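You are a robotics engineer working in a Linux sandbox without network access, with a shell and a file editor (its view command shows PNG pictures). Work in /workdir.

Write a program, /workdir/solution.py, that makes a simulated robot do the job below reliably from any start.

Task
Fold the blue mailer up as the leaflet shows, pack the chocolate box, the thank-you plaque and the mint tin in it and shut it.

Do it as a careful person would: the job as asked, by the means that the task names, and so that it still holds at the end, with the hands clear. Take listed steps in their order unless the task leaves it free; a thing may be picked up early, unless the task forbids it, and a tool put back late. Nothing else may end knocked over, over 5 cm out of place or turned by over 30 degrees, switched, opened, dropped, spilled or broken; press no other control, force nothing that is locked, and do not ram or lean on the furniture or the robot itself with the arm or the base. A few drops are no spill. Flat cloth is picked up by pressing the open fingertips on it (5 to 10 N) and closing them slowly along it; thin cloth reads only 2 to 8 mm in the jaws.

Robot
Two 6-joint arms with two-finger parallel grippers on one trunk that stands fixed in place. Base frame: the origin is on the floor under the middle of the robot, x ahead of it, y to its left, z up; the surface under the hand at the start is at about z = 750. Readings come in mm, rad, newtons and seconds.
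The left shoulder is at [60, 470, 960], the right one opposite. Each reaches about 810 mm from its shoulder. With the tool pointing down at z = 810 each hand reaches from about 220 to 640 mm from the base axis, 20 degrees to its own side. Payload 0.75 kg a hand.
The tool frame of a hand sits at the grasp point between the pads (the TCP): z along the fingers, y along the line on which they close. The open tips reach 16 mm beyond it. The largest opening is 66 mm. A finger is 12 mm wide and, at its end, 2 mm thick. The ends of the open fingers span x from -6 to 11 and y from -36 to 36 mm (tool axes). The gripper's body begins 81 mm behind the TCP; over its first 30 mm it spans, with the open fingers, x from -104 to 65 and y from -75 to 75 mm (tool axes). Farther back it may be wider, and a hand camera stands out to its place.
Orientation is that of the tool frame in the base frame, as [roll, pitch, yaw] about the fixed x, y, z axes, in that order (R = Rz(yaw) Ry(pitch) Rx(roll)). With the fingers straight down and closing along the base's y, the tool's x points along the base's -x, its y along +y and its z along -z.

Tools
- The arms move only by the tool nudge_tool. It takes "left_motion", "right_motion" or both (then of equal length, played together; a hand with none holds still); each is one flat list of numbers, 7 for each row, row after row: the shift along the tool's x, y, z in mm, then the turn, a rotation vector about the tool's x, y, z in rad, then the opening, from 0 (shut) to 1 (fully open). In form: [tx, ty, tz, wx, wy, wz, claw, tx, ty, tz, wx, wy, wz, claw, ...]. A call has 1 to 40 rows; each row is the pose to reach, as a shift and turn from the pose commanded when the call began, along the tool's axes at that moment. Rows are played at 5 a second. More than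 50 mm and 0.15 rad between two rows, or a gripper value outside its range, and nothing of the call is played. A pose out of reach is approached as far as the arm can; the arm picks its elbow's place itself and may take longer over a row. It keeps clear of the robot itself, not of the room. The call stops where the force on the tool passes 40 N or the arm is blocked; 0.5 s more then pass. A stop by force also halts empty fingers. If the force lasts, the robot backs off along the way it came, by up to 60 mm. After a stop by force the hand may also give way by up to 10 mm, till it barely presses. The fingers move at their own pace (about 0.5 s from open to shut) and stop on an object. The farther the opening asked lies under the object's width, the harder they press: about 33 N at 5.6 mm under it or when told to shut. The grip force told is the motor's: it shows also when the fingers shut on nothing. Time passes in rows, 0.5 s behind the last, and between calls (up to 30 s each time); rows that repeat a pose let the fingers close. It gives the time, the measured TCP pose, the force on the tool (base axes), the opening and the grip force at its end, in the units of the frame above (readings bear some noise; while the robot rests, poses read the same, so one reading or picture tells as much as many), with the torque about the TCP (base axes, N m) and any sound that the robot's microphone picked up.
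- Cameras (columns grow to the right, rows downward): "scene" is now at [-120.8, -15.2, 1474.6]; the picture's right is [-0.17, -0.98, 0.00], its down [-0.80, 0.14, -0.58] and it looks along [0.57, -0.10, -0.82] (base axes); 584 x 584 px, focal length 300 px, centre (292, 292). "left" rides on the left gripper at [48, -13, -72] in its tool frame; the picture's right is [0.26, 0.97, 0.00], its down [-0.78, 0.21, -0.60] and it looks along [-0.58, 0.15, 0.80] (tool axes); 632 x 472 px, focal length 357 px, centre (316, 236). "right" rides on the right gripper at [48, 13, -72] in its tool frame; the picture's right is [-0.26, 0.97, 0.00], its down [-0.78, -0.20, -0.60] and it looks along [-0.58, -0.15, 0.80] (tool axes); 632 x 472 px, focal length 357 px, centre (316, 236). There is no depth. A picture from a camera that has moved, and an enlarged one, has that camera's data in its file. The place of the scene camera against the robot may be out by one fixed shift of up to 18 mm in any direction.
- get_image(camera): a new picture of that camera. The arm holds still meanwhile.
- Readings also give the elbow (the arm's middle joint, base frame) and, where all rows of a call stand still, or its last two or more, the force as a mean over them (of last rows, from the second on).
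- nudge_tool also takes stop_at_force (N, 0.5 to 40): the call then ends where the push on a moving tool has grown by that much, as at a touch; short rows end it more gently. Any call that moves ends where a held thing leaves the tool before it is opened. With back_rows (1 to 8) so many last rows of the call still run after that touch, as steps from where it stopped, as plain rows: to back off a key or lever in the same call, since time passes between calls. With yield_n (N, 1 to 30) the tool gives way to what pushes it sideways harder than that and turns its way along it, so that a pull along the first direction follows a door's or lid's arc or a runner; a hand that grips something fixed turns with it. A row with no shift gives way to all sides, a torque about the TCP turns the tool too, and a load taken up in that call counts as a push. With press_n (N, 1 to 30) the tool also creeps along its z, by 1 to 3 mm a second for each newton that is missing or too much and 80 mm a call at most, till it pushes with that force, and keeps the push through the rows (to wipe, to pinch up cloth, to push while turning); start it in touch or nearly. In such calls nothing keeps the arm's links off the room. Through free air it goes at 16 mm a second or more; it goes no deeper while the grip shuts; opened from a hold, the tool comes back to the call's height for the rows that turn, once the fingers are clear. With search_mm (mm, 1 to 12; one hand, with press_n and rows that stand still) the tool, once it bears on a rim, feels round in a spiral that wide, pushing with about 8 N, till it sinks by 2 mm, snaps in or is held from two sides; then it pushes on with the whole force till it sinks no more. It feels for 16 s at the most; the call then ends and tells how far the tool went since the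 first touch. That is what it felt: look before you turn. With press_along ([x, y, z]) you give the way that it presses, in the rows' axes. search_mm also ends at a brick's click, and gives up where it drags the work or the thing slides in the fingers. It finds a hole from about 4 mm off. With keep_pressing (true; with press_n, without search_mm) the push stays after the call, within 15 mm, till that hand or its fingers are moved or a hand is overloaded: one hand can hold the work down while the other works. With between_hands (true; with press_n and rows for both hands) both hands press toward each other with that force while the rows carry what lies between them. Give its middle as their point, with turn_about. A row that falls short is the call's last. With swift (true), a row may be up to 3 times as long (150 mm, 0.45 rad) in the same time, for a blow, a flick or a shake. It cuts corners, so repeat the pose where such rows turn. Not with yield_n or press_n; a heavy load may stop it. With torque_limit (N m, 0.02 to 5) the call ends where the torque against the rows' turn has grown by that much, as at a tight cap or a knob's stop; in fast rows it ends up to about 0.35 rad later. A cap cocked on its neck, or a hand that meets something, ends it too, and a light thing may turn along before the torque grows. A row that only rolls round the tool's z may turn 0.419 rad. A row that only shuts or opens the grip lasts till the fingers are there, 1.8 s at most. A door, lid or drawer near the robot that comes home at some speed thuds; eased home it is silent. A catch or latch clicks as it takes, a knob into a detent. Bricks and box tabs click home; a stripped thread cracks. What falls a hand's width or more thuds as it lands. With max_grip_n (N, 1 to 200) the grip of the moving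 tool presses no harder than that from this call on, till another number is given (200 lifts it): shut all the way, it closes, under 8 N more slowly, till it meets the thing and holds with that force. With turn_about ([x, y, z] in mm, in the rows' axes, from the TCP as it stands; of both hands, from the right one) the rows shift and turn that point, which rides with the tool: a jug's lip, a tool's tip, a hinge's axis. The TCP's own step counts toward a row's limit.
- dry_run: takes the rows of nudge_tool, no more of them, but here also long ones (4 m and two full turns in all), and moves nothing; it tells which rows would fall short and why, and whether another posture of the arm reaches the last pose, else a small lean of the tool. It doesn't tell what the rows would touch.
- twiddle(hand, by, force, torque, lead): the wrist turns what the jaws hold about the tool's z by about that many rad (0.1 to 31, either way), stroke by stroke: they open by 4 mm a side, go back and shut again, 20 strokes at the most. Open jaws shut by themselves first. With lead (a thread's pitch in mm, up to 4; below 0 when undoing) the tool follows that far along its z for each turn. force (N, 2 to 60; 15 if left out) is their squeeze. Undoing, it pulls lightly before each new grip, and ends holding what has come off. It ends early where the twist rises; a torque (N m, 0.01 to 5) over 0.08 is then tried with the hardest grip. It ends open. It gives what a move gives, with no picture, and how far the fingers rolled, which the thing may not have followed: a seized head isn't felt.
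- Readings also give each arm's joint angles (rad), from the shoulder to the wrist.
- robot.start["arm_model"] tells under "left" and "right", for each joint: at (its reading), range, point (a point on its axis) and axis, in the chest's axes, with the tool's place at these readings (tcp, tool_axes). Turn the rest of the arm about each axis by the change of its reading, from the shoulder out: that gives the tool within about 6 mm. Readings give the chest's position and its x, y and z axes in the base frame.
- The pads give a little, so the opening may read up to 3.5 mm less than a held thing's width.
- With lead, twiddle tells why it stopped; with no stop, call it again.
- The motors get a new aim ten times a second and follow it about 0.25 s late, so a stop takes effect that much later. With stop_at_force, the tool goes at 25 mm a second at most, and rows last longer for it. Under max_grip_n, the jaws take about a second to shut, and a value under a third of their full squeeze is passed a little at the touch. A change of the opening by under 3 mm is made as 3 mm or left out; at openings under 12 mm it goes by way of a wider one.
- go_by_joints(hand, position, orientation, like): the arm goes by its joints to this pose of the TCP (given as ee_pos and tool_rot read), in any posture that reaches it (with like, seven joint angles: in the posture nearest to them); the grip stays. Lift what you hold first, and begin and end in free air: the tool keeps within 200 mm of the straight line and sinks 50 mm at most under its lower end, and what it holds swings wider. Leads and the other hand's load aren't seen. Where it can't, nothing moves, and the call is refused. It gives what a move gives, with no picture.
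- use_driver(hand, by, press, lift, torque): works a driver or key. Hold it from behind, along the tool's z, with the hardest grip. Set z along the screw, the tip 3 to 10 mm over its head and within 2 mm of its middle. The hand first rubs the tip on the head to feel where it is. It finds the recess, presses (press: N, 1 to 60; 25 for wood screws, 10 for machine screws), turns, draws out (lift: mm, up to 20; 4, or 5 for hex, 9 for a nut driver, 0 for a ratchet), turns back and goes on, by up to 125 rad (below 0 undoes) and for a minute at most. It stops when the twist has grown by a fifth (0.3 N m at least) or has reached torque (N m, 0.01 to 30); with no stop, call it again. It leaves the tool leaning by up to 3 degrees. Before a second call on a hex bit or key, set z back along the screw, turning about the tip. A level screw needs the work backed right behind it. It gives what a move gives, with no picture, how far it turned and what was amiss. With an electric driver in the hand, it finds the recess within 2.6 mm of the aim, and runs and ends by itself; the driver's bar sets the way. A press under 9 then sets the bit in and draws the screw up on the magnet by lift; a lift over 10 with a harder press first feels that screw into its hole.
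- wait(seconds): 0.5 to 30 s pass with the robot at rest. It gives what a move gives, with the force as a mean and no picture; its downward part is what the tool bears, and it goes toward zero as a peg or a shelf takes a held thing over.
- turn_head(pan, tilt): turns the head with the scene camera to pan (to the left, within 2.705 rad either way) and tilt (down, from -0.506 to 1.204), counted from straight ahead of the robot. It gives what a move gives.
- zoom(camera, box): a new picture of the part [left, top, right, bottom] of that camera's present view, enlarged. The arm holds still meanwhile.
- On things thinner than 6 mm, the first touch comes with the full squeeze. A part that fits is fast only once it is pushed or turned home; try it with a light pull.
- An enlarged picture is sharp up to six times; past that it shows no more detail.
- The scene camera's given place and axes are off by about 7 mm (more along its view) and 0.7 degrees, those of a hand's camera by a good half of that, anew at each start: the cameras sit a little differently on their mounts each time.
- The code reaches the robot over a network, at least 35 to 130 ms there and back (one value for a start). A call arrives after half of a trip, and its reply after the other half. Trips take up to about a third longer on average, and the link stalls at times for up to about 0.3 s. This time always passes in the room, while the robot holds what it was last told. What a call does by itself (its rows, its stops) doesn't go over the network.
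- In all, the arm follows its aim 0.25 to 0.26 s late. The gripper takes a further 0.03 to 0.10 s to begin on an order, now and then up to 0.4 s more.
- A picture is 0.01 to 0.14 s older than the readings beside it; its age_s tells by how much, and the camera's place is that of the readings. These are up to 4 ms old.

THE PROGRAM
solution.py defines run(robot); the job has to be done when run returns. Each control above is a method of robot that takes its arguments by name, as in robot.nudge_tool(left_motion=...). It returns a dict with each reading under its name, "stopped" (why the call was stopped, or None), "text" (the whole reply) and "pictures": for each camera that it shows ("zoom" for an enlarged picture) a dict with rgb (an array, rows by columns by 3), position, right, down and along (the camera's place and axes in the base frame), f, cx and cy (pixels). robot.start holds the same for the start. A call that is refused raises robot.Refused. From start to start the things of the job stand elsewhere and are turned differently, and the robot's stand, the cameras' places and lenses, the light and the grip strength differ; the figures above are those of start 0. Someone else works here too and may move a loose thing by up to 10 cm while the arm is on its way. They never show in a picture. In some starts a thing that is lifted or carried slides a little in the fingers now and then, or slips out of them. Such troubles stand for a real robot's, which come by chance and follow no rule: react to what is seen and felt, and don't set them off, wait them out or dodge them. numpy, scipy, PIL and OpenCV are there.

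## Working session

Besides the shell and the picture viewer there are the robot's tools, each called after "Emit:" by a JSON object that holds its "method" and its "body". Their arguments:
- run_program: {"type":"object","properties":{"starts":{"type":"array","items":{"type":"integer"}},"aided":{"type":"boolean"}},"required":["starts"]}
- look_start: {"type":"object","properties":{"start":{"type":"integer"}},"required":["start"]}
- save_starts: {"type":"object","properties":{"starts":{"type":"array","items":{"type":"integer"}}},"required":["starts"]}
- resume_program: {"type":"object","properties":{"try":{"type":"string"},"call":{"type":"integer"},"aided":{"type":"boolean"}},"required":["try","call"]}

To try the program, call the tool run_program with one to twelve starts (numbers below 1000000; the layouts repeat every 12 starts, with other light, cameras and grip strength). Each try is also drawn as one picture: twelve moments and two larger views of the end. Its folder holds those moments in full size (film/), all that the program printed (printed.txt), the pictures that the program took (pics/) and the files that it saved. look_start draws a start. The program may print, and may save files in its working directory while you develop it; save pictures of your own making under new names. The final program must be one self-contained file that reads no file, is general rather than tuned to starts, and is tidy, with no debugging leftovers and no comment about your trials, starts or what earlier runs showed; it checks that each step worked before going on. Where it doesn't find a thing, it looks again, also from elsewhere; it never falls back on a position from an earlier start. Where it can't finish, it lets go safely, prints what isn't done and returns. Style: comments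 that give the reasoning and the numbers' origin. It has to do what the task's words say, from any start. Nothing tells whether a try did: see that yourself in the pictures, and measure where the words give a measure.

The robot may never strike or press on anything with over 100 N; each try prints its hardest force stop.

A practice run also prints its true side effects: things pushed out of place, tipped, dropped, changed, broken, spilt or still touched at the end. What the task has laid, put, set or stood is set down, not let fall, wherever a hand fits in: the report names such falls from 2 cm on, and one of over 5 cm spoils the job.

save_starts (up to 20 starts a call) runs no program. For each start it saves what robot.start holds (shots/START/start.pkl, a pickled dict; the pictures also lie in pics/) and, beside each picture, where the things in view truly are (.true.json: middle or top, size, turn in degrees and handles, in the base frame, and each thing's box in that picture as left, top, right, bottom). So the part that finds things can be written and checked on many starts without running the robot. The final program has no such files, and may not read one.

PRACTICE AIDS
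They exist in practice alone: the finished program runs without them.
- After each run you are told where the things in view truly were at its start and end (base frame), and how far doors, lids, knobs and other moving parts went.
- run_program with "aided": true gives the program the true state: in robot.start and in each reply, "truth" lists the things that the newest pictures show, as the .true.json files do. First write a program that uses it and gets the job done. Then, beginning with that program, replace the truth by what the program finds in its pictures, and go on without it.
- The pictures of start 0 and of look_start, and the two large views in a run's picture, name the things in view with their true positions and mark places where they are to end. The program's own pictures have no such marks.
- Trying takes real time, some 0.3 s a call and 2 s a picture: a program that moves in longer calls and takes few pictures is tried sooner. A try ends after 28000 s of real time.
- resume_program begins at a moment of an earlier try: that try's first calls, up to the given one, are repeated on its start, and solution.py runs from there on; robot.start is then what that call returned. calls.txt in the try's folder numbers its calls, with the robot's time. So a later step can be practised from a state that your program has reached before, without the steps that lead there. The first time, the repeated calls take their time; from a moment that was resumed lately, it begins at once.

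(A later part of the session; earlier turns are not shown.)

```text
start 123: the program ran to its end; ended at 1248 s after 568 calls; force stops 0; side effects: none; picture: runs/111_start123/film.png
truly, at the start (base frame, mm): blue mailer middle [313.0, -18.0, 751.0], turned -123.0 degrees; chocolate box middle [460.0, 370.0, 758.0], turned -89.0 degrees; blue mailer inside top [316.0, -20.0, 753.0], turned -123.0 degrees; thank-you plaque middle [322.0, -264.0, 758.0], turned -87.0 degrees; mint tin middle [516.0, -340.0, 758.0], turned -76.0 degrees; blue mailer left front ear middle [300.0, 133.0, 751.0], turned to -0.0 degrees (shut 90.0, open 0.0); blue mailer left outer wall middle [387.0, 96.0, 751.0], turned to -0.0 degrees (shut 90.0, open 0.0); blue mailer left wall top middle [409.0, 130.0, 751.0], turned to 0.0 degrees (shut 90.0, open 0.0); blue mailer left inner wall middle [431.0, 164.0, 751.0], turned to 0.0 degrees (shut 90.0, open 0.0); blue mailer right lid wing middle [406.0, -215.0, 751.0], turned to 0.0 degrees (shut 90.0, open 0.0); blue mailer front wall middle [234.0, 33.0, 751.0], turned to -0.0 degrees (shut 90.0, open 0.0); blue mailer left back ear middle [456.0, 33.0, 751.0], turned to 0.0 degrees (shut 90.0, open 0.0); blue mailer right back ear middle [325.0, -169.0, 751.0], turned to 0.0 degrees (shut 90.0, open 0.0); blue mailer lid middle [469.0, -119.0, 751.0], turned to -0.0 degrees (shut 90.0, open 0.0); blue mailer tuck flap middle [544.0, -168.0, 751.0], turned to -0.0 degrees (shut 90.0, open 0.0); blue mailer back wall middle [392.0, -69.0, 751.0], turned to -0.0 degrees (shut 90.0, open 0.0)
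truly, at the end (base frame, mm): blue mailer middle [385.0, 2.0, 751.0], turned -80.0 degrees; blue mailer left wall top middle [369.0, 96.0, 827.0], turned to 89.6 degrees (shut 90.0, open 0.0); blue mailer right wall top middle [402.0, -92.0, 827.0], turned to 87.6 degrees (shut 90.0, open 0.0); blue mailer left outer wall middle [369.0, 99.0, 789.0], turned to 89.6 degrees (shut 90.0, open 0.0); blue mailer left front ear middle [338.0, 91.0, 788.0], turned to 89.5 degrees (shut 90.0, open 0.0); blue mailer right front ear middle [370.0, -97.0, 788.0], turned to 89.5 degrees (shut 90.0, open 0.0); blue mailer left inner wall middle [370.0, 92.0, 790.0], turned to 89.8 degrees (shut 90.0, open 0.0); blue mailer left lid wing middle [373.0, 84.0, 797.0], turned to 98.5 degrees (shut 90.0, open 0.0); blue mailer right outer wall middle [402.0, -95.0, 789.0], turned to 89.6 degrees (shut 90.0, open 0.0); blue mailer right inner wall middle [401.0, -88.0, 790.0], turned to 91.9 degrees (shut 90.0, open 0.0); blue mailer right lid wing middle [401.0, -79.0, 797.0], turned to 98.6 degrees (shut 90.0, open 0.0); mailer leaflet middle [695.0, 345.0, 883.0], turned -79.0 degrees
truly, parts that move: blue mailer left front ear turns from 90 (shut) to 0 (open) degrees: -0 at the start, -52.6 to 172 on the way, 89.5 at the end; blue mailer left outer wall turns from 90 (shut) to 0 (open) degrees: -0 at the start, -0 to 90.4 on the way, 89.6 at the end; blue mailer left wall top turns from 90 (shut) to 0 (open) degrees: 0 at the start, 0 to 99.4 on the way, 89.6 at the end; blue mailer left inner wall turns from 90 (shut) to 0 (open) degrees: 0 at the start, -1.3 to 109.8 on the way, 89.8 at the end; blue mailer right lid wing turns from 90 (shut) to 0 (open) degrees: 0 at the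 start, -2.4 to 172 on the way, 98.6 at the end; blue mailer front wall turns from 90 (shut) to 0 (open) degrees: -0 at the start, -0 to 153.4 on the way, 89.3 at the end; blue mailer left back ear turns from 90 (shut) to 0 (open) degrees: 0 at the start, -78.8 to 172 on the way, 89.6 at the end; blue mailer right back ear turns from 90 (shut) to 0 (open) degrees: 0 at the start, -78.8 to 172 on the way, 89.5 at the end
The mailer is folded, packed and shut.

start 124: the program ran to its end; ended at 1190 s after 537 calls; force stops 0; side effects: none; picture: runs/111_start124/film.png
truly, at the start (base frame, mm): blue mailer middle [285.0, -3.0, 751.0], turned -96.0 degrees; chocolate box middle [355.0, 380.0, 758.0], turned -74.0 degrees; blue mailer inside top [289.0, -4.0, 753.0], turned -96.0 degrees; thank-you plaque middle [409.0, -255.0, 758.0], turned -53.0 degrees; mint tin middle [530.0, -236.0, 758.0], turned -52.0 degrees; blue mailer left outer wall middle [299.0, 132.0, 751.0], turned to -0.0 degrees (shut 90.0, open 0.0); blue mailer left back ear middle [389.0, 107.0, 751.0], turned to 0.0 degrees (shut 90.0, open 0.0); blue mailer left wall top middle [303.0, 173.0, 751.0], turned to 0.0 degrees (shut 90.0, open 0.0); blue mailer left inner wall middle [307.0, 213.0, 751.0], turned to 0.0 degrees (shut 90.0, open 0.0); blue mailer left front ear middle [205.0, 126.0, 751.0], turned to -0.0 degrees (shut 90.0, open 0.0); blue mailer back wall middle [378.0, -13.0, 751.0], turned to -0.0 degrees (shut 90.0, open 0.0); blue mailer left lid wing middle [481.0, 92.0, 751.0], turned to 0.0 degrees (shut 90.0, open 0.0); blue mailer front wall middle [192.0, 6.0, 751.0], turned to -0.0 degrees (shut 90.0, open 0.0); blue mailer right back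 ear middle [364.0, -133.0, 751.0], turned to 0.0 degrees (shut 90.0, open 0.0); blue mailer right outer wall middle [271.0, -139.0, 751.0], turned to -0.0 degrees (shut 90.0, open 0.0); blue mailer right wall top middle [266.0, -179.0, 751.0], turned to 0.0 degrees (shut 90.0, open 0.0)
truly, at the end (base frame, mm): blue mailer middle [385.0, 4.0, 751.0], turned -81.0 degrees; blue mailer left wall top middle [370.0, 98.0, 827.0], turned to 89.8 degrees (shut 90.0, open 0.0); blue mailer right wall top middle [400.0, -90.0, 827.0], turned to 88.6 degrees (shut 90.0, open 0.0); blue mailer left outer wall middle [369.0, 102.0, 789.0], turned to 89.6 degrees (shut 90.0, open 0.0); blue mailer left front ear middle [338.0, 93.0, 788.0], turned to 89.5 degrees (shut 90.0, open 0.0); blue mailer right front ear middle [369.0, -95.0, 788.0], turned to 89.5 degrees (shut 90.0, open 0.0); blue mailer left inner wall middle [370.0, 95.0, 790.0], turned to 89.7 degrees (shut 90.0, open 0.0); blue mailer left lid wing middle [374.0, 86.0, 797.0], turned to 98.6 degrees (shut 90.0, open 0.0); blue mailer right outer wall middle [401.0, -93.0, 789.0], turned to 89.6 degrees (shut 90.0, open 0.0); blue mailer right inner wall middle [400.0, -86.0, 790.0], turned to 90.8 degrees (shut 90.0, open 0.0); blue mailer right lid wing middle [400.0, -77.0, 797.0], turned to 98.6 degrees (shut 90.0, open 0.0); mailer leaflet middle [713.0, 364.0, 883.0], turned -89.0 degrees
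truly, parts that move: blue mailer left outer wall turns from 90 (shut) to 0 (open) degrees: -0 at the start, -0 to 90.4 on the way, 89.6 at the end; blue mailer left back ear turns from 90 (shut) to 0 (open) degrees: 0 at the start, -78.9 to 172 on the way, 89.5 at the end; blue mailer left wall top turns from 90 (shut) to 0 (open) degrees: 0 at the start, -1.7 to 99.4 on the way, 89.8 at the end; blue mailer left inner wall turns from 90 (shut) to 0 (open) degrees: 0 at the start, -0.1 to 109.3 on the way, 89.7 at the end; blue mailer left front ear turns from 90 (shut) to 0 (open) degrees: -0 at the start, -69.1 to 172 on the way, 89.5 at the end; blue mailer back wall turns from 90 (shut) to 0 (open) degrees: -0 at the start, -0.1 to 162 on the way, 91 at the end; blue mailer left lid wing turns from 90 (shut) to 0 (open) degrees: 0 at the start, -0.2 to 172 on the way, 98.6 at the end; blue mailer front wall turns from 90 (shut) to 0 (open) degrees: -0 at the start, -0 to 158.5 on the way, 89.3 at the end
The mailer is folded, packed and shut.

start 125: the program ran to its end; ended at 1189 s after 547 calls; force stops 0; side effects: none; picture: runs/111_start125/film.png
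truly, at the start (base frame, mm): blue mailer middle [310.0, -41.0, 751.0], turned -110.0 degrees; chocolate box middle [347.0, 346.0, 758.0], turned -98.0 degrees; blue mailer inside top [313.0, -43.0, 753.0], turned -110.0 degrees; thank-you plaque middle [312.0, -378.0, 758.0], turned -63.0 degrees; mint tin middle [443.0, -311.0, 758.0], turned -105.0 degrees; blue mailer left outer wall middle [356.0, 86.0, 751.0], turned to -0.0 degrees (shut 90.0, open 0.0); blue mailer left wall top middle [370.0, 125.0, 751.0], turned to 0.0 degrees (shut 90.0, open 0.0); blue mailer left front ear middle [264.0, 103.0, 751.0], turned to -0.0 degrees (shut 90.0, open 0.0); blue mailer right lid wing middle [445.0, -213.0, 751.0], turned to 0.0 degrees (shut 90.0, open 0.0); blue mailer right back ear middle [355.0, -186.0, 751.0], turned to 0.0 degrees (shut 90.0, open 0.0); blue mailer left inner wall middle [384.0, 163.0, 751.0], turned to 0.0 degrees (shut 90.0, open 0.0); blue mailer left back ear middle [438.0, 40.0, 751.0], turned to 0.0 degrees (shut 90.0, open 0.0); blue mailer front wall middle [221.0, -9.0, 751.0], turned to -0.0 degrees (shut 90.0, open 0.0); blue mailer right wall top middle [249.0, -208.0, 751.0], turned to 0.0 degrees (shut 90.0, open 0.0); blue mailer right inner wall middle [235.0, -245.0, 751.0], turned to 0.0 degrees (shut 90.0, open 0.0); blue mailer right outer wall middle [263.0, -169.0, 751.0], turned to -0.0 degrees (shut 90.0, open 0.0)
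truly, at the end (base frame, mm): blue mailer middle [392.0, 7.0, 751.0], turned -81.0 degrees; blue mailer left wall top middle [377.0, 102.0, 827.0], turned to 89.4 degrees (shut 90.0, open 0.0); blue mailer right wall top middle [406.0, -87.0, 827.0], turned to 88.8 degrees (shut 90.0, open 0.0); blue mailer left outer wall middle [377.0, 105.0, 789.0], turned to 89.6 degrees (shut 90.0, open 0.0); blue mailer left front ear middle [346.0, 97.0, 788.0], turned to 89.5 degrees (shut 90.0, open 0.0); blue mailer right front ear middle [374.0, -91.0, 788.0], turned to 89.5 degrees (shut 90.0, open 0.0); blue mailer left inner wall middle [378.0, 98.0, 790.0], turned to 90.1 degrees (shut 90.0, open 0.0); blue mailer left lid wing middle [381.0, 90.0, 797.0], turned to 98.7 degrees (shut 90.0, open 0.0); blue mailer right outer wall middle [406.0, -90.0, 789.0], turned to 89.6 degrees (shut 90.0, open 0.0); blue mailer right inner wall middle [405.0, -83.0, 790.0], turned to 90.7 degrees (shut 90.0, open 0.0); blue mailer right lid wing middle [406.0, -74.0, 797.0], turned to 99.2 degrees (shut 90.0, open 0.0)
truly, parts that move: blue mailer left outer wall turns from 90 (shut) to 0 (open) degrees: -0 at the start, -0 to 90.3 on the way, 89.6 at the end; blue mailer left wall top turns from 90 (shut) to 0 (open) degrees: 0 at the start, -1.7 to 99.5 on the way, 89.4 at the end; blue mailer left front ear turns from 90 (shut) to 0 (open) degrees: -0 at the start, -63.7 to 172 on the way, 89.5 at the end; blue mailer right lid wing turns from 90 (shut) to 0 (open) degrees: 0 at the start, -1.2 to 172 on the way, 99.2 at the end; blue mailer right back ear turns from 90 (shut) to 0 (open) degrees: 0 at the start, -78.9 to 172 on the way, 89.5 at the end; blue mailer left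 inner wall turns from 90 (shut) to 0 (open) degrees: 0 at the start, 0 to 107.7 on the way, 90.1 at the end; blue mailer left back ear turns from 90 (shut) to 0 (open) degrees: 0 at the start, -78.9 to 172 on the way, 89.5 at the end; blue mailer front wall turns from 90 (shut) to 0 (open) degrees: -0 at the start, -0 to 156.8 on the way, 89.3 at the end
pack the mint tin: the mint tin is not in the fingers
The mailer is folded, packed and shut.

start 126: the program ran to its end; ended at 1208 s after 537 calls; force stops 0; side effects: none; picture: runs/111_start126/film.png
truly, at the start (base frame, mm): blue mailer middle [312.0, -76.0, 751.0], turned -124.0 degrees; chocolate box middle [328.0, 365.0, 758.0], turned -64.0 degrees; blue mailer inside top [315.0, -78.0, 753.0], turned -124.0 degrees; thank-you plaque middle [291.0, -387.0, 758.0], turned -89.0 degrees; mint tin middle [378.0, -366.0, 758.0], turned -100.0 degrees; blue mailer left outer wall middle [389.0, 36.0, 751.0], turned to -0.0 degrees (shut 90.0, open 0.0); blue mailer left front ear middle [303.0, 75.0, 751.0], turned to -0.0 degrees (shut 90.0, open 0.0); blue mailer left wall top middle [412.0, 70.0, 751.0], turned to 0.0 degrees (shut 90.0, open 0.0); blue mailer left back ear middle [456.0, -29.0, 751.0], turned to 0.0 degrees (shut 90.0, open 0.0); blue mailer front wall middle [234.0, -23.0, 751.0], turned to -0.0 degrees (shut 90.0, open 0.0); blue mailer left inner wall middle [434.0, 103.0, 751.0], turned to 0.0 degrees (shut 90.0, open 0.0); blue mailer back wall middle [390.0, -129.0, 751.0], turned to -0.0 degrees (shut 90.0, open 0.0); blue mailer right lid wing middle [401.0, -276.0, 751.0], turned to 0.0 degrees (shut 90.0, open 0.0); blue mailer left lid wing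 middle [530.0, -86.0, 751.0], turned to 0.0 degrees (shut 90.0, open 0.0); blue mailer lid middle [466.0, -181.0, 751.0], turned to -0.0 degrees (shut 90.0, open 0.0); blue mailer right outer wall middle [235.0, -188.0, 751.0], turned to -0.0 degrees (shut 90.0, open 0.0)
truly, at the end (base frame, mm): blue mailer middle [391.0, 4.0, 751.0], turned -82.0 degrees; blue mailer left wall top middle [378.0, 98.0, 827.0], turned to 88.2 degrees (shut 90.0, open 0.0); blue mailer right wall top middle [404.0, -91.0, 827.0], turned to 87.4 degrees (shut 90.0, open 0.0); blue mailer left outer wall middle [378.0, 101.0, 789.0], turned to 89.6 degrees (shut 90.0, open 0.0); blue mailer left front ear middle [347.0, 94.0, 788.0], turned to 89.5 degrees (shut 90.0, open 0.0); blue mailer right front ear middle [373.0, -95.0, 788.0], turned to 89.5 degrees (shut 90.0, open 0.0); blue mailer left inner wall middle [379.0, 94.0, 790.0], turned to 91.2 degrees (shut 90.0, open 0.0); blue mailer right outer wall middle [405.0, -94.0, 789.0], turned to 89.6 degrees (shut 90.0, open 0.0); blue mailer left lid wing middle [382.0, 86.0, 797.0], turned to 98.8 degrees (shut 90.0, open 0.0); blue mailer right inner wall middle [404.0, -87.0, 790.0], turned to 92.0 degrees (shut 90.0, open 0.0); blue mailer right lid wing middle [405.0, -78.0, 797.0], turned to 98.8 degrees (shut 90.0, open 0.0)
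truly, parts that move: blue mailer left outer wall turns from 90 (shut) to 0 (open) degrees: -0 at the start, -0 to 90.4 on the way, 89.6 at the end; blue mailer left front ear turns from 90 (shut) to 0 (open) degrees: -0 at the start, -56.5 to 172 on the way, 89.5 at the end; blue mailer left wall top turns from 90 (shut) to 0 (open) degrees: 0 at the start, -1.7 to 99.5 on the way, 88.2 at the end; blue mailer left back ear turns from 90 (shut) to 0 (open) degrees: 0 at the start, -78.8 to 172 on the way, 89.5 at the end; blue mailer front wall turns from 90 (shut) to 0 (open) degrees: -0 at the start, -0 to 154.6 on the way, 89.3 at the end; blue mailer left inner wall turns from 90 (shut) to 0 (open) degrees: 0 at the start, -0.1 to 109.7 on the way, 91.2 at the end; blue mailer back wall turns from 90 (shut) to 0 (open) degrees: -0 at the start, -0.1 to 161.8 on the way, 91 at the end; blue mailer right lid wing turns from 90 (shut) to 0 (open) degrees: 0 at the start, -1.5 to 172 on the way, 98.8 at the end
The mailer is folded, packed and shut.

start 127: the program ran to its end; ended at 1366 s after 620 calls; force stops 0; side effects: none; picture: runs/111_start127/film.png
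truly, at the start (base frame, mm): blue mailer middle [290.0, -39.0, 751.0], turned -77.0 degrees; chocolate box middle [356.0, 375.0, 758.0], turned -55.0 degrees; blue mailer inside top [294.0, -38.0, 753.0], turned -77.0 degrees; thank-you plaque middle [313.0, -401.0, 758.0], turned -117.0 degrees; mint tin middle [492.0, -272.0, 758.0], turned -61.0 degrees; blue mailer left back ear middle [353.0, 100.0, 751.0], turned to 0.0 degrees (shut 90.0, open 0.0); blue mailer left outer wall middle [259.0, 94.0, 751.0], turned to -0.0 degrees (shut 90.0, open 0.0); blue mailer left wall top middle [249.0, 133.0, 751.0], turned to 0.0 degrees (shut 90.0, open 0.0); blue mailer left lid wing middle [445.0, 116.0, 751.0], turned to 0.0 degrees (shut 90.0, open 0.0); blue mailer back wall middle [382.0, -17.0, 751.0], turned to -0.0 degrees (shut 90.0, open 0.0); blue mailer left inner wall middle [240.0, 172.0, 751.0], turned to 0.0 degrees (shut 90.0, open 0.0); blue mailer lid middle [472.0, 4.0, 751.0], turned to -0.0 degrees (shut 90.0, open 0.0); blue mailer right inner wall middle [340.0, -250.0, 751.0], turned to 0.0 degrees (shut 90.0, open 0.0); blue mailer front wall middle [199.0, -60.0, 751.0], turned to -0.0 degrees (shut 90.0, open 0.0); blue mailer tuck flap middle [558.0, 25.0, 751.0], turned to -0.0 degrees (shut 90.0, open 0.0); blue mailer right wall top middle [331.0, -211.0, 751.0], turned to 0.0 degrees (shut 90.0, open 0.0)
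truly, at the end (base frame, mm): blue mailer middle [387.0, 3.0, 751.0], turned -81.0 degrees; blue mailer left wall top middle [372.0, 97.0, 827.0], turned to 89.3 degrees (shut 90.0, open 0.0); mailer leaflet middle [661.0, 367.0, 883.0], turned -72.0 degrees; blue mailer right wall top middle [402.0, -92.0, 827.0], turned to 89.0 degrees (shut 90.0, open 0.0); blue mailer left outer wall middle [372.0, 100.0, 789.0], turned to 89.6 degrees (shut 90.0, open 0.0); blue mailer left front ear middle [341.0, 92.0, 788.0], turned to 89.5 degrees (shut 90.0, open 0.0); blue mailer right front ear middle [370.0, -96.0, 788.0], turned to 89.5 degrees (shut 90.0, open 0.0); blue mailer left inner wall middle [373.0, 93.0, 790.0], turned to 90.1 degrees (shut 90.0, open 0.0); blue mailer left lid wing middle [376.0, 85.0, 797.0], turned to 98.6 degrees (shut 90.0, open 0.0); blue mailer right outer wall middle [402.0, -95.0, 789.0], turned to 89.6 degrees (shut 90.0, open 0.0); blue mailer right inner wall middle [401.0, -88.0, 790.0], turned to 90.4 degrees (shut 90.0, open 0.0); blue mailer right lid wing middle [402.0, -79.0, 797.0], turned to 98.7 degrees (shut 90.0, open 0.0)
truly, parts that move: blue mailer left back ear turns from 90 (shut) to 0 (open) degrees: 0 at the start, -78.9 to 172 on the way, 89.5 at the end; blue mailer left outer wall turns from 90 (shut) to 0 (open) degrees: -0 at the start, -0 to 90.4 on the way, 89.6 at the end; blue mailer left wall top turns from 90 (shut) to 0 (open) degrees: 0 at the start, -0.4 to 99.4 on the way, 89.3 at the end; blue mailer left lid wing turns from 90 (shut) to 0 (open) degrees: 0 at the start, 0 to 172 on the way, 98.6 at the end; blue mailer back wall turns from 90 (shut) to 0 (open) degrees: -0 at the start,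 -0.1 to 161.9 on the way, 91 at the end; blue mailer left inner wall turns from 90 (shut) to 0 (open) degrees: 0 at the start, -11.7 to 109.9 on the way, 90.1 at the end; blue mailer lid turns from 90 (shut) to 0 (open) degrees: -0 at the start, -84.2 to 91.4 on the way, 91.4 at the end; blue mailer right inner wall turns from 90 (shut) to 0 (open) degrees: 0 at the start, -0.1 to 108.9 on the way, 90.4 at the end
The mailer is folded, packed and shut.

start 128: the program ran to its end; ended at 1190 s after 548 calls; force stops 0; side effects: none; picture: runs/111_start128/film.png
truly, at the start (base frame, mm): blue mailer middle [343.0, -31.0, 751.0], turned -57.0 degrees; chocolate box middle [323.0, 376.0, 758.0], turned -72.0 degrees; blue mailer inside top [346.0, -29.0, 753.0], turned -57.0 degrees; thank-you plaque middle [319.0, -282.0, 758.0], turned -71.0 degrees; mint tin middle [459.0, -374.0, 758.0], turned -100.0 degrees; blue mailer left back ear middle [356.0, 120.0, 751.0], turned to 0.0 degrees (shut 90.0, open 0.0); blue mailer left outer wall middle [269.0, 83.0, 751.0], turned to -0.0 degrees (shut 90.0, open 0.0); blue mailer left wall top middle [247.0, 118.0, 751.0], turned to 0.0 degrees (shut 90.0, open 0.0); blue mailer back wall middle [422.0, 20.0, 751.0], turned to -0.0 degrees (shut 90.0, open 0.0); blue mailer right front ear middle [330.0, -182.0, 751.0], turned to -0.0 degrees (shut 90.0, open 0.0); blue mailer left lid wing middle [437.0, 166.0, 751.0], turned to 0.0 degrees (shut 90.0, open 0.0); blue mailer left inner wall middle [225.0, 151.0, 751.0], turned to 0.0 degrees (shut 90.0, open 0.0); blue mailer right outer wall middle [417.0, -145.0, 751.0], turned to -0.0 degrees (shut 90.0, open 0.0); blue mailer right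 wall top middle [439.0, -180.0, 751.0], turned to 0.0 degrees (shut 90.0, open 0.0); blue mailer right inner wall middle [461.0, -214.0, 751.0], turned to 0.0 degrees (shut 90.0, open 0.0); blue mailer left front ear middle [200.0, 20.0, 751.0], turned to -0.0 degrees (shut 90.0, open 0.0)
truly, at the end (base frame, mm): blue mailer middle [395.0, 1.0, 751.0], turned -82.0 degrees; blue mailer left wall top middle [383.0, 96.0, 827.0], turned to 88.9 degrees (shut 90.0, open 0.0); blue mailer right wall top middle [408.0, -93.0, 827.0], turned to 87.5 degrees (shut 90.0, open 0.0); blue mailer left outer wall middle [382.0, 99.0, 789.0], turned to 89.6 degrees (shut 90.0, open 0.0); blue mailer right front ear middle [377.0, -97.0, 788.0], turned to 89.5 degrees (shut 90.0, open 0.0); blue mailer left front ear middle [351.0, 91.0, 788.0], turned to 89.6 degrees (shut 90.0, open 0.0); blue mailer left inner wall middle [383.0, 92.0, 790.0], turned to 90.6 degrees (shut 90.0, open 0.0); blue mailer left lid wing middle [386.0, 84.0, 797.0], turned to 98.6 degrees (shut 90.0, open 0.0); blue mailer right outer wall middle [409.0, -96.0, 789.0], turned to 89.6 degrees (shut 90.0, open 0.0); blue mailer right inner wall middle [408.0, -89.0, 790.0], turned to 92.0 degrees (shut 90.0, open 0.0); blue mailer right lid wing middle [409.0, -80.0, 797.0], turned to 98.7 degrees (shut 90.0, open 0.0)
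truly, parts that move: blue mailer left back ear turns from 90 (shut) to 0 (open) degrees: 0 at the start, -78.9 to 172 on the way, 89.5 at the end; blue mailer left outer wall turns from 90 (shut) to 0 (open) degrees: -0 at the start, -0.1 to 90.3 on the way, 89.6 at the end; blue mailer left wall top turns from 90 (shut) to 0 (open) degrees: 0 at the start, 0 to 99.6 on the way, 88.9 at the end; blue mailer back wall turns from 90 (shut) to 0 (open) degrees: -0 at the start, -0 to 161.8 on the way, 91 at the end; blue mailer right front ear turns from 90 (shut) to 0 (open) degrees: -0 at the start, -64.2 to 172 on the way, 89.5 at the end; blue mailer left lid wing turns from 90 (shut) to 0 (open) degrees: 0 at the start, -1.3 to 172 on the way, 98.6 at the end; blue mailer left inner wall turns from 90 (shut) to 0 (open) degrees: 0 at the start, -0.1 to 107.5 on the way, 90.6 at the end; blue mailer right outer wall turns from 90 (shut) to 0 (open) degrees: -0 at the start, -0 to 90.3 on the way, 89.6 at the end
The mailer is folded, packed and shut.

start 129: the program ran to its end; ended at 1192 s after 547 calls; force stops 0; side effects: none; picture: runs/111_start129/film.png
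truly, at the start (base frame, mm): blue mailer middle [285.0, -40.0, 751.0], turned -87.0 degrees; chocolate box middle [416.0, 382.0, 758.0], turned -91.0 degrees; blue mailer inside top [289.0, -39.0, 753.0], turned -87.0 degrees; thank-you plaque middle [298.0, -398.0, 758.0], turned -121.0 degrees; mint tin middle [398.0, -318.0, 758.0], turned -96.0 degrees; blue mailer left outer wall middle [277.0, 96.0, 751.0], turned to -0.0 degrees (shut 90.0, open 0.0); blue mailer right inner wall middle [296.0, -256.0, 751.0], turned to 0.0 degrees (shut 90.0, open 0.0); blue mailer left wall top middle [275.0, 137.0, 751.0], turned to 0.0 degrees (shut 90.0, open 0.0); blue mailer left back ear middle [371.0, 85.0, 751.0], turned to 0.0 degrees (shut 90.0, open 0.0); blue mailer right back ear middle [384.0, -155.0, 751.0], turned to 0.0 degrees (shut 90.0, open 0.0); blue mailer right lid wing middle [476.0, -145.0, 751.0], turned to 0.0 degrees (shut 90.0, open 0.0); blue mailer right wall top middle [294.0, -216.0, 751.0], turned to 0.0 degrees (shut 90.0, open 0.0); blue mailer back wall middle [379.0, -35.0, 751.0], turned to -0.0 degrees (shut 90.0, open 0.0); blue mailer left inner wall middle [273.0, 177.0, 751.0], turned to 0.0 degrees (shut 90.0, open 0.0); blue mailer front wall middle [191.0, -45.0, 751.0], turned to -0.0 degrees (shut 90.0, open 0.0); blue mailer right outer wall middle [292.0, -176.0, 751.0], turned to -0.0 degrees (shut 90.0, open 0.0)
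truly, at the end (base frame, mm): blue mailer middle [396.0, 5.0, 751.0], turned -83.0 degrees; blue mailer left wall top middle [385.0, 99.0, 827.0], turned to 89.3 degrees (shut 90.0, open 0.0); blue mailer right wall top middle [408.0, -90.0, 827.0], turned to 88.2 degrees (shut 90.0, open 0.0); blue mailer left outer wall middle [384.0, 103.0, 789.0], turned to 89.6 degrees (shut 90.0, open 0.0); blue mailer left front ear middle [353.0, 95.0, 788.0], turned to 89.5 degrees (shut 90.0, open 0.0); blue mailer left inner wall middle [385.0, 96.0, 790.0], turned to 90.2 degrees (shut 90.0, open 0.0); blue mailer right front ear middle [377.0, -93.0, 788.0], turned to 89.5 degrees (shut 90.0, open 0.0); blue mailer left lid wing middle [388.0, 87.0, 797.0], turned to 99.4 degrees (shut 90.0, open 0.0); blue mailer right outer wall middle [409.0, -93.0, 789.0], turned to 89.6 degrees (shut 90.0, open 0.0); blue mailer right inner wall middle [408.0, -86.0, 790.0], turned to 91.2 degrees (shut 90.0, open 0.0); blue mailer right lid wing middle [409.0, -77.0, 797.0], turned to 98.7 degrees (shut 90.0, open 0.0)
truly, parts that move: blue mailer left outer wall turns from 90 (shut) to 0 (open) degrees: -0 at the start, -0 to 90.4 on the way, 89.6 at the end; blue mailer right inner wall turns from 90 (shut) to 0 (open) degrees: 0 at the start, 0 to 109.7 on the way, 91.2 at the end; blue mailer left wall top turns from 90 (shut) to 0 (open) degrees: 0 at the start, -0.7 to 99.5 on the way, 89.3 at the end; blue mailer left back ear turns from 90 (shut) to 0 (open) degrees: 0 at the start, -78.8 to 172 on the way, 89.5 at the end; blue mailer right back ear turns from 90 (shut) to 0 (open) degrees: 0 at the start, -78.8 to 172 on the way, 89.5 at the end; blue mailer right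 lid wing turns from 90 (shut) to 0 (open) degrees: 0 at the start, -1.9 to 172 on the way, 98.7 at the end; blue mailer right wall top turns from 90 (shut) to 0 (open) degrees: 0 at the start, -1.6 to 92.2 on the way, 88.2 at the end; blue mailer back wall turns from 90 (shut) to 0 (open) degrees: -0 at the start, -0.1 to 161.9 on the way, 91 at the end
The mailer is folded, packed and shut.

start 130: the program ran to its end; ended at 1219 s after 551 calls; force stops 0; side effects: none; picture: runs/111_start130/film.png
truly, at the start (base frame, mm): blue mailer middle [316.0, -68.0, 751.0], turned -125.0 degrees; chocolate box middle [389.0, 362.0, 758.0], turned -84.0 degrees; blue mailer inside top [319.0, -70.0, 753.0], turned -125.0 degrees; thank-you plaque middle [295.0, -390.0, 758.0], turned -99.0 degrees; mint tin middle [435.0, -371.0, 758.0], turned -60.0 degrees; blue mailer left outer wall middle [394.0, 43.0, 751.0], turned to -0.0 degrees (shut 90.0, open 0.0); blue mailer left front ear middle [309.0, 84.0, 751.0], turned to -0.0 degrees (shut 90.0, open 0.0); blue mailer left wall top middle [417.0, 77.0, 751.0], turned to 0.0 degrees (shut 90.0, open 0.0); blue mailer left inner wall middle [440.0, 110.0, 751.0], turned to 0.0 degrees (shut 90.0, open 0.0); blue mailer front wall middle [239.0, -14.0, 751.0], turned to -0.0 degrees (shut 90.0, open 0.0); blue mailer left back ear middle [461.0, -23.0, 751.0], turned to 0.0 degrees (shut 90.0, open 0.0); blue mailer right lid wing middle [402.0, -269.0, 751.0], turned to 0.0 degrees (shut 90.0, open 0.0); blue mailer back wall middle [393.0, -122.0, 751.0], turned to -0.0 degrees (shut 90.0, open 0.0); blue mailer tuck flap middle [541.0, -226.0, 751.0], turned to -0.0 degrees (shut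 90.0, open 0.0); blue mailer lid middle [468.0, -175.0, 751.0], turned to -0.0 degrees (shut 90.0, open 0.0); blue mailer left lid wing middle [534.0, -81.0, 751.0], turned to 0.0 degrees (shut 90.0, open 0.0)
truly, at the end (base frame, mm): blue mailer middle [396.0, 6.0, 751.0], turned -83.0 degrees; blue mailer left wall top middle [384.0, 100.0, 827.0], turned to 89.0 degrees (shut 90.0, open 0.0); blue mailer left outer wall middle [383.0, 103.0, 789.0], turned to 89.6 degrees (shut 90.0, open 0.0); blue mailer right wall top middle [408.0, -89.0, 827.0], turned to 88.5 degrees (shut 90.0, open 0.0); blue mailer left front ear middle [352.0, 96.0, 788.0], turned to 89.5 degrees (shut 90.0, open 0.0); blue mailer left inner wall middle [384.0, 96.0, 790.0], turned to 90.4 degrees (shut 90.0, open 0.0); blue mailer right front ear middle [377.0, -93.0, 788.0], turned to 89.5 degrees (shut 90.0, open 0.0); blue mailer left lid wing middle [387.0, 88.0, 797.0], turned to 98.8 degrees (shut 90.0, open 0.0); blue mailer right outer wall middle [409.0, -92.0, 789.0], turned to 89.6 degrees (shut 90.0, open 0.0); blue mailer right inner wall middle [408.0, -85.0, 790.0], turned to 91.0 degrees (shut 90.0, open 0.0); blue mailer right lid wing middle [409.0, -76.0, 797.0], turned to 98.8 degrees (shut 90.0, open 0.0); mailer leaflet middle [699.0, 343.0, 883.0], turned -86.0 degrees
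truly, parts that move: blue mailer left outer wall turns from 90 (shut) to 0 (open) degrees: -0 at the start, -0 to 90.4 on the way, 89.6 at the end; blue mailer left front ear turns from 90 (shut) to 0 (open) degrees: -0 at the start, -51.6 to 172 on the way, 89.5 at the end; blue mailer left wall top turns from 90 (shut) to 0 (open) degrees: 0 at the start, 0 to 99.4 on the way, 89 at the end; blue mailer left inner wall turns from 90 (shut) to 0 (open) degrees: 0 at the start, -0.1 to 110 on the way, 90.4 at the end; blue mailer front wall turns from 90 (shut) to 0 (open) degrees: -0 at the start, -0 to 153.2 on the way, 89.3 at the end; blue mailer left back ear turns from 90 (shut) to 0 (open) degrees: 0 at the start, -78.8 to 172 on the way, 89.5 at the end; blue mailer right lid wing turns from 90 (shut) to 0 (open) degrees: 0 at the start, -1.9 to 172 on the way, 98.8 at the end; blue mailer back wall turns from 90 (shut) to 0 (open) degrees: -0 at the start, -0 to 162 on the way, 91 at the end
The mailer is folded, packed and shut.

start 131: the program ran to its end; ended at 1299 s after 575 calls; force stops 0; side effects: none; picture: runs/111_start131/film.png
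truly, at the start (base frame, mm): blue mailer middle [323.0, 10.0, 751.0], turned -72.0 degrees; chocolate box middle [328.0, 343.0, 758.0], turned -95.0 degrees; blue mailer inside top [327.0, 11.0, 753.0], turned -72.0 degrees; thank-you plaque middle [315.0, -350.0, 758.0], turned -72.0 degrees; mint tin middle [415.0, -395.0, 758.0], turned -93.0 degrees; blue mailer left back ear middle [374.0, 153.0, 751.0], turned to 0.0 degrees (shut 90.0, open 0.0); blue mailer left outer wall middle [281.0, 139.0, 751.0], turned to -0.0 degrees (shut 90.0, open 0.0); blue mailer left wall top middle [268.0, 178.0, 751.0], turned to 0.0 degrees (shut 90.0, open 0.0); blue mailer back wall middle [413.0, 39.0, 751.0], turned to -0.0 degrees (shut 90.0, open 0.0); blue mailer left inner wall middle [256.0, 216.0, 751.0], turned to 0.0 degrees (shut 90.0, open 0.0); blue mailer left front ear middle [198.0, 96.0, 751.0], turned to -0.0 degrees (shut 90.0, open 0.0); blue mailer left lid wing middle [464.0, 177.0, 751.0], turned to 0.0 degrees (shut 90.0, open 0.0); blue mailer front wall middle [234.0, -19.0, 751.0], turned to -0.0 degrees (shut 90.0, open 0.0); blue mailer lid middle [500.0, 68.0, 751.0], turned to -0.0 degrees (shut 90.0, open 0.0); blue mailer right inner wall middle [390.0, -196.0, 751.0], turned to 0.0 degrees (shut 90.0, open 0.0); blue mailer right wall top middle [378.0, -158.0, 751.0], turned to 0.0 degrees (shut 90.0, open 0.0)
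truly, at the end (base frame, mm): blue mailer middle [402.0, 5.0, 751.0], turned -82.0 degrees; blue mailer left wall top middle [388.0, 100.0, 827.0], turned to 89.6 degrees (shut 90.0, open 0.0); blue mailer right wall top middle [416.0, -89.0, 827.0], turned to 87.4 degrees (shut 90.0, open 0.0); blue mailer left outer wall middle [388.0, 103.0, 789.0], turned to 89.6 degrees (shut 90.0, open 0.0); blue mailer left front ear middle [357.0, 95.0, 788.0], turned to 89.6 degrees (shut 90.0, open 0.0); mailer leaflet middle [677.0, 371.0, 883.0], turned -80.0 degrees; blue mailer left inner wall middle [389.0, 96.0, 790.0], turned to 89.8 degrees (shut 90.0, open 0.0); blue mailer right front ear middle [384.0, -93.0, 788.0], turned to 89.5 degrees (shut 90.0, open 0.0); blue mailer left lid wing middle [392.0, 88.0, 797.0], turned to 98.8 degrees (shut 90.0, open 0.0); blue mailer right outer wall middle [416.0, -92.0, 789.0], turned to 89.6 degrees (shut 90.0, open 0.0); blue mailer right inner wall middle [415.0, -85.0, 790.0], turned to 92.0 degrees (shut 90.0, open 0.0); blue mailer right lid wing middle [416.0, -76.0, 797.0], turned to 98.8 degrees (shut 90.0, open 0.0)
truly, parts that move: blue mailer left back ear turns from 90 (shut) to 0 (open) degrees: 0 at the start, -78.9 to 172 on the way, 89.5 at the end; blue mailer left outer wall turns from 90 (shut) to 0 (open) degrees: -0 at the start, -0 to 90.3 on the way, 89.6 at the end; blue mailer left wall top turns from 90 (shut) to 0 (open) degrees: 0 at the start, 0 to 99.3 on the way, 89.6 at the end; blue mailer back wall turns from 90 (shut) to 0 (open) degrees: -0 at the start, -0.1 to 161.9 on the way, 91 at the end; blue mailer left inner wall turns from 90 (shut) to 0 (open) degrees: 0 at the start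, -0.1 to 109.8 on the way, 89.8 at the end; blue mailer left front ear turns from 90 (shut) to 0 (open) degrees: -0 at the start, -63 to 172 on the way, 89.6 at the end; blue mailer left lid wing turns from 90 (shut) to 0 (open) degrees: 0 at the start, -0.5 to 172 on the way, 98.8 at the end; blue mailer front wall turns from 90 (shut) to 0 (open) degrees: -0 at the start, -0 to 156.6 on the way, 89.3 at the end
The mailer is folded, packed and shut.
```

```bash
cd /workdir && ls runs/111_start120 runs/111_start120/film && ls runs/111_start120/pics | tail -25 && tail -45 runs/111_start120/calls.txt | cut -c1-140
```

```text
runs/111_start120:
calls.txt
film
film.png
pics
printed.txt
solution.py

runs/111_start120/film:
00_0s.png
01_48s.png
02_96s.png
03_130s.png
04_185s.png
05_262s.png
06_369s.png
07_516s.png
08_721s.png
09_851s.png
10_1000s.png
11_1167s.png
529_zoom.png
530_zoom.json
530_zoom.png
533_right.json
533_right.png
539_zoom.json
539_zoom.png
547_zoom.json
547_zoom.png
548_zoom.json
548_zoom.png
549_zoom.json
549_zoom.png
555_left.json
555_left.png
563_zoom.json
563_zoom.png
567_left.json
567_left.png
568_zoom.json
568_zoom.png
584_zoom.json
584_zoom.png
588_left.json
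588_left.png
496 1048.1 s zoom
497 1048.9 s zoom
498 1049.0 s zoom
499 1053.4 s nudge_tool
500 1054.5 s go_by_joints
501 1057.5 s nudge_tool
502 1058.6 s nudge_tool
503 1058.7 s get_image
504 1062.8 s nudge_tool
505 1064.2 s nudge_tool
506 1066.5 s nudge_tool
507 1071.2 s nudge_tool
508 1075.8 s wait
509 1080.3 s nudge_tool
510 1084.8 s wait
511 1084.9 s zoom
512 1088.0 s nudge_tool
513 1091.3 s nudge_tool
514 1092.5 s nudge_tool
515 1092.5 s get_image
516 1093.7 s zoom
517 1097.7 s nudge_tool
518 1102.8 s nudge_tool
519 1105.4 s nudge_tool
520 1107.3 s nudge_tool
521 1110.3 s nudge_tool
522 1112.1 s nudge_tool
523 1113.2 s nudge_tool
524 1120.3 s nudge_tool
525 1122.5 s nudge_tool
526 1124.9 s nudge_tool
527 1126.6 s nudge_tool
528 1137.2 s wait
529 1140.9 s nudge_tool
530 1145.5 s wait
531 1145.5 s zoom
532 1150.8 s nudge_tool
533 1153.2 s nudge_tool
534 1154.3 s nudge_tool
535 1154.3 s get_image
536 1156.2 s nudge_tool
537 1158.6 s nudge_tool
538 1159.8 s go_by_joints
539 1163.3 s nudge_tool
540 1167.3 s nudge_tool
```

```bash
cd /workdir && cat > dev/ends.py <<'E'
import sys,glob,os
from PIL import Image,ImageDraw
run=int(sys.argv[1]); ds=sorted(glob.glob(f'/workdir/runs/{run:03d}_start*'))
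W=208
M=Image.new('RGB',(W*6,W*2*((len(ds)+2)//3)//2*1),'black')
M=Image.new('RGB',(W*9//3*2,W*((len(ds)+1)//2)),'black')
for i,d in enumerate(ds):
    z=sorted(glob.glob(d+'/pics/*_zoom.png'),key=lambda f:int(os.path.basename(f).split('_')[0]))
    l=sorted(glob.glob(d+'/pics/*_left.png'),key=lambda f:int(os.path.basename(f).split('_')[0]))
    n=lambda f:int(os.path.basename(f).split('_')[0])
    # the zoom taken just before the third-last left view shows the packed box
    before=[f for f in z if n(f)<n(l[-3])]
    for j,f in enumerate((before[-1],z[-1],l[-1])):
        im=Image.open(f).convert('RGB'); w,h=im.size; im=im.crop(((w-h)//2,0,(w+h)//2,h)).resize((W,W),Image.LANCZOS)
        ImageDraw.Draw(im).text((3,3),d.split('start')[-1],fill='yellow')
        M.paste(im,((i%2)*3*W+j*W,(i//2)*W))
M.save('/tmp/ends.png')
E
python3 dev/ends.py 111
```

```text
(no output)
```

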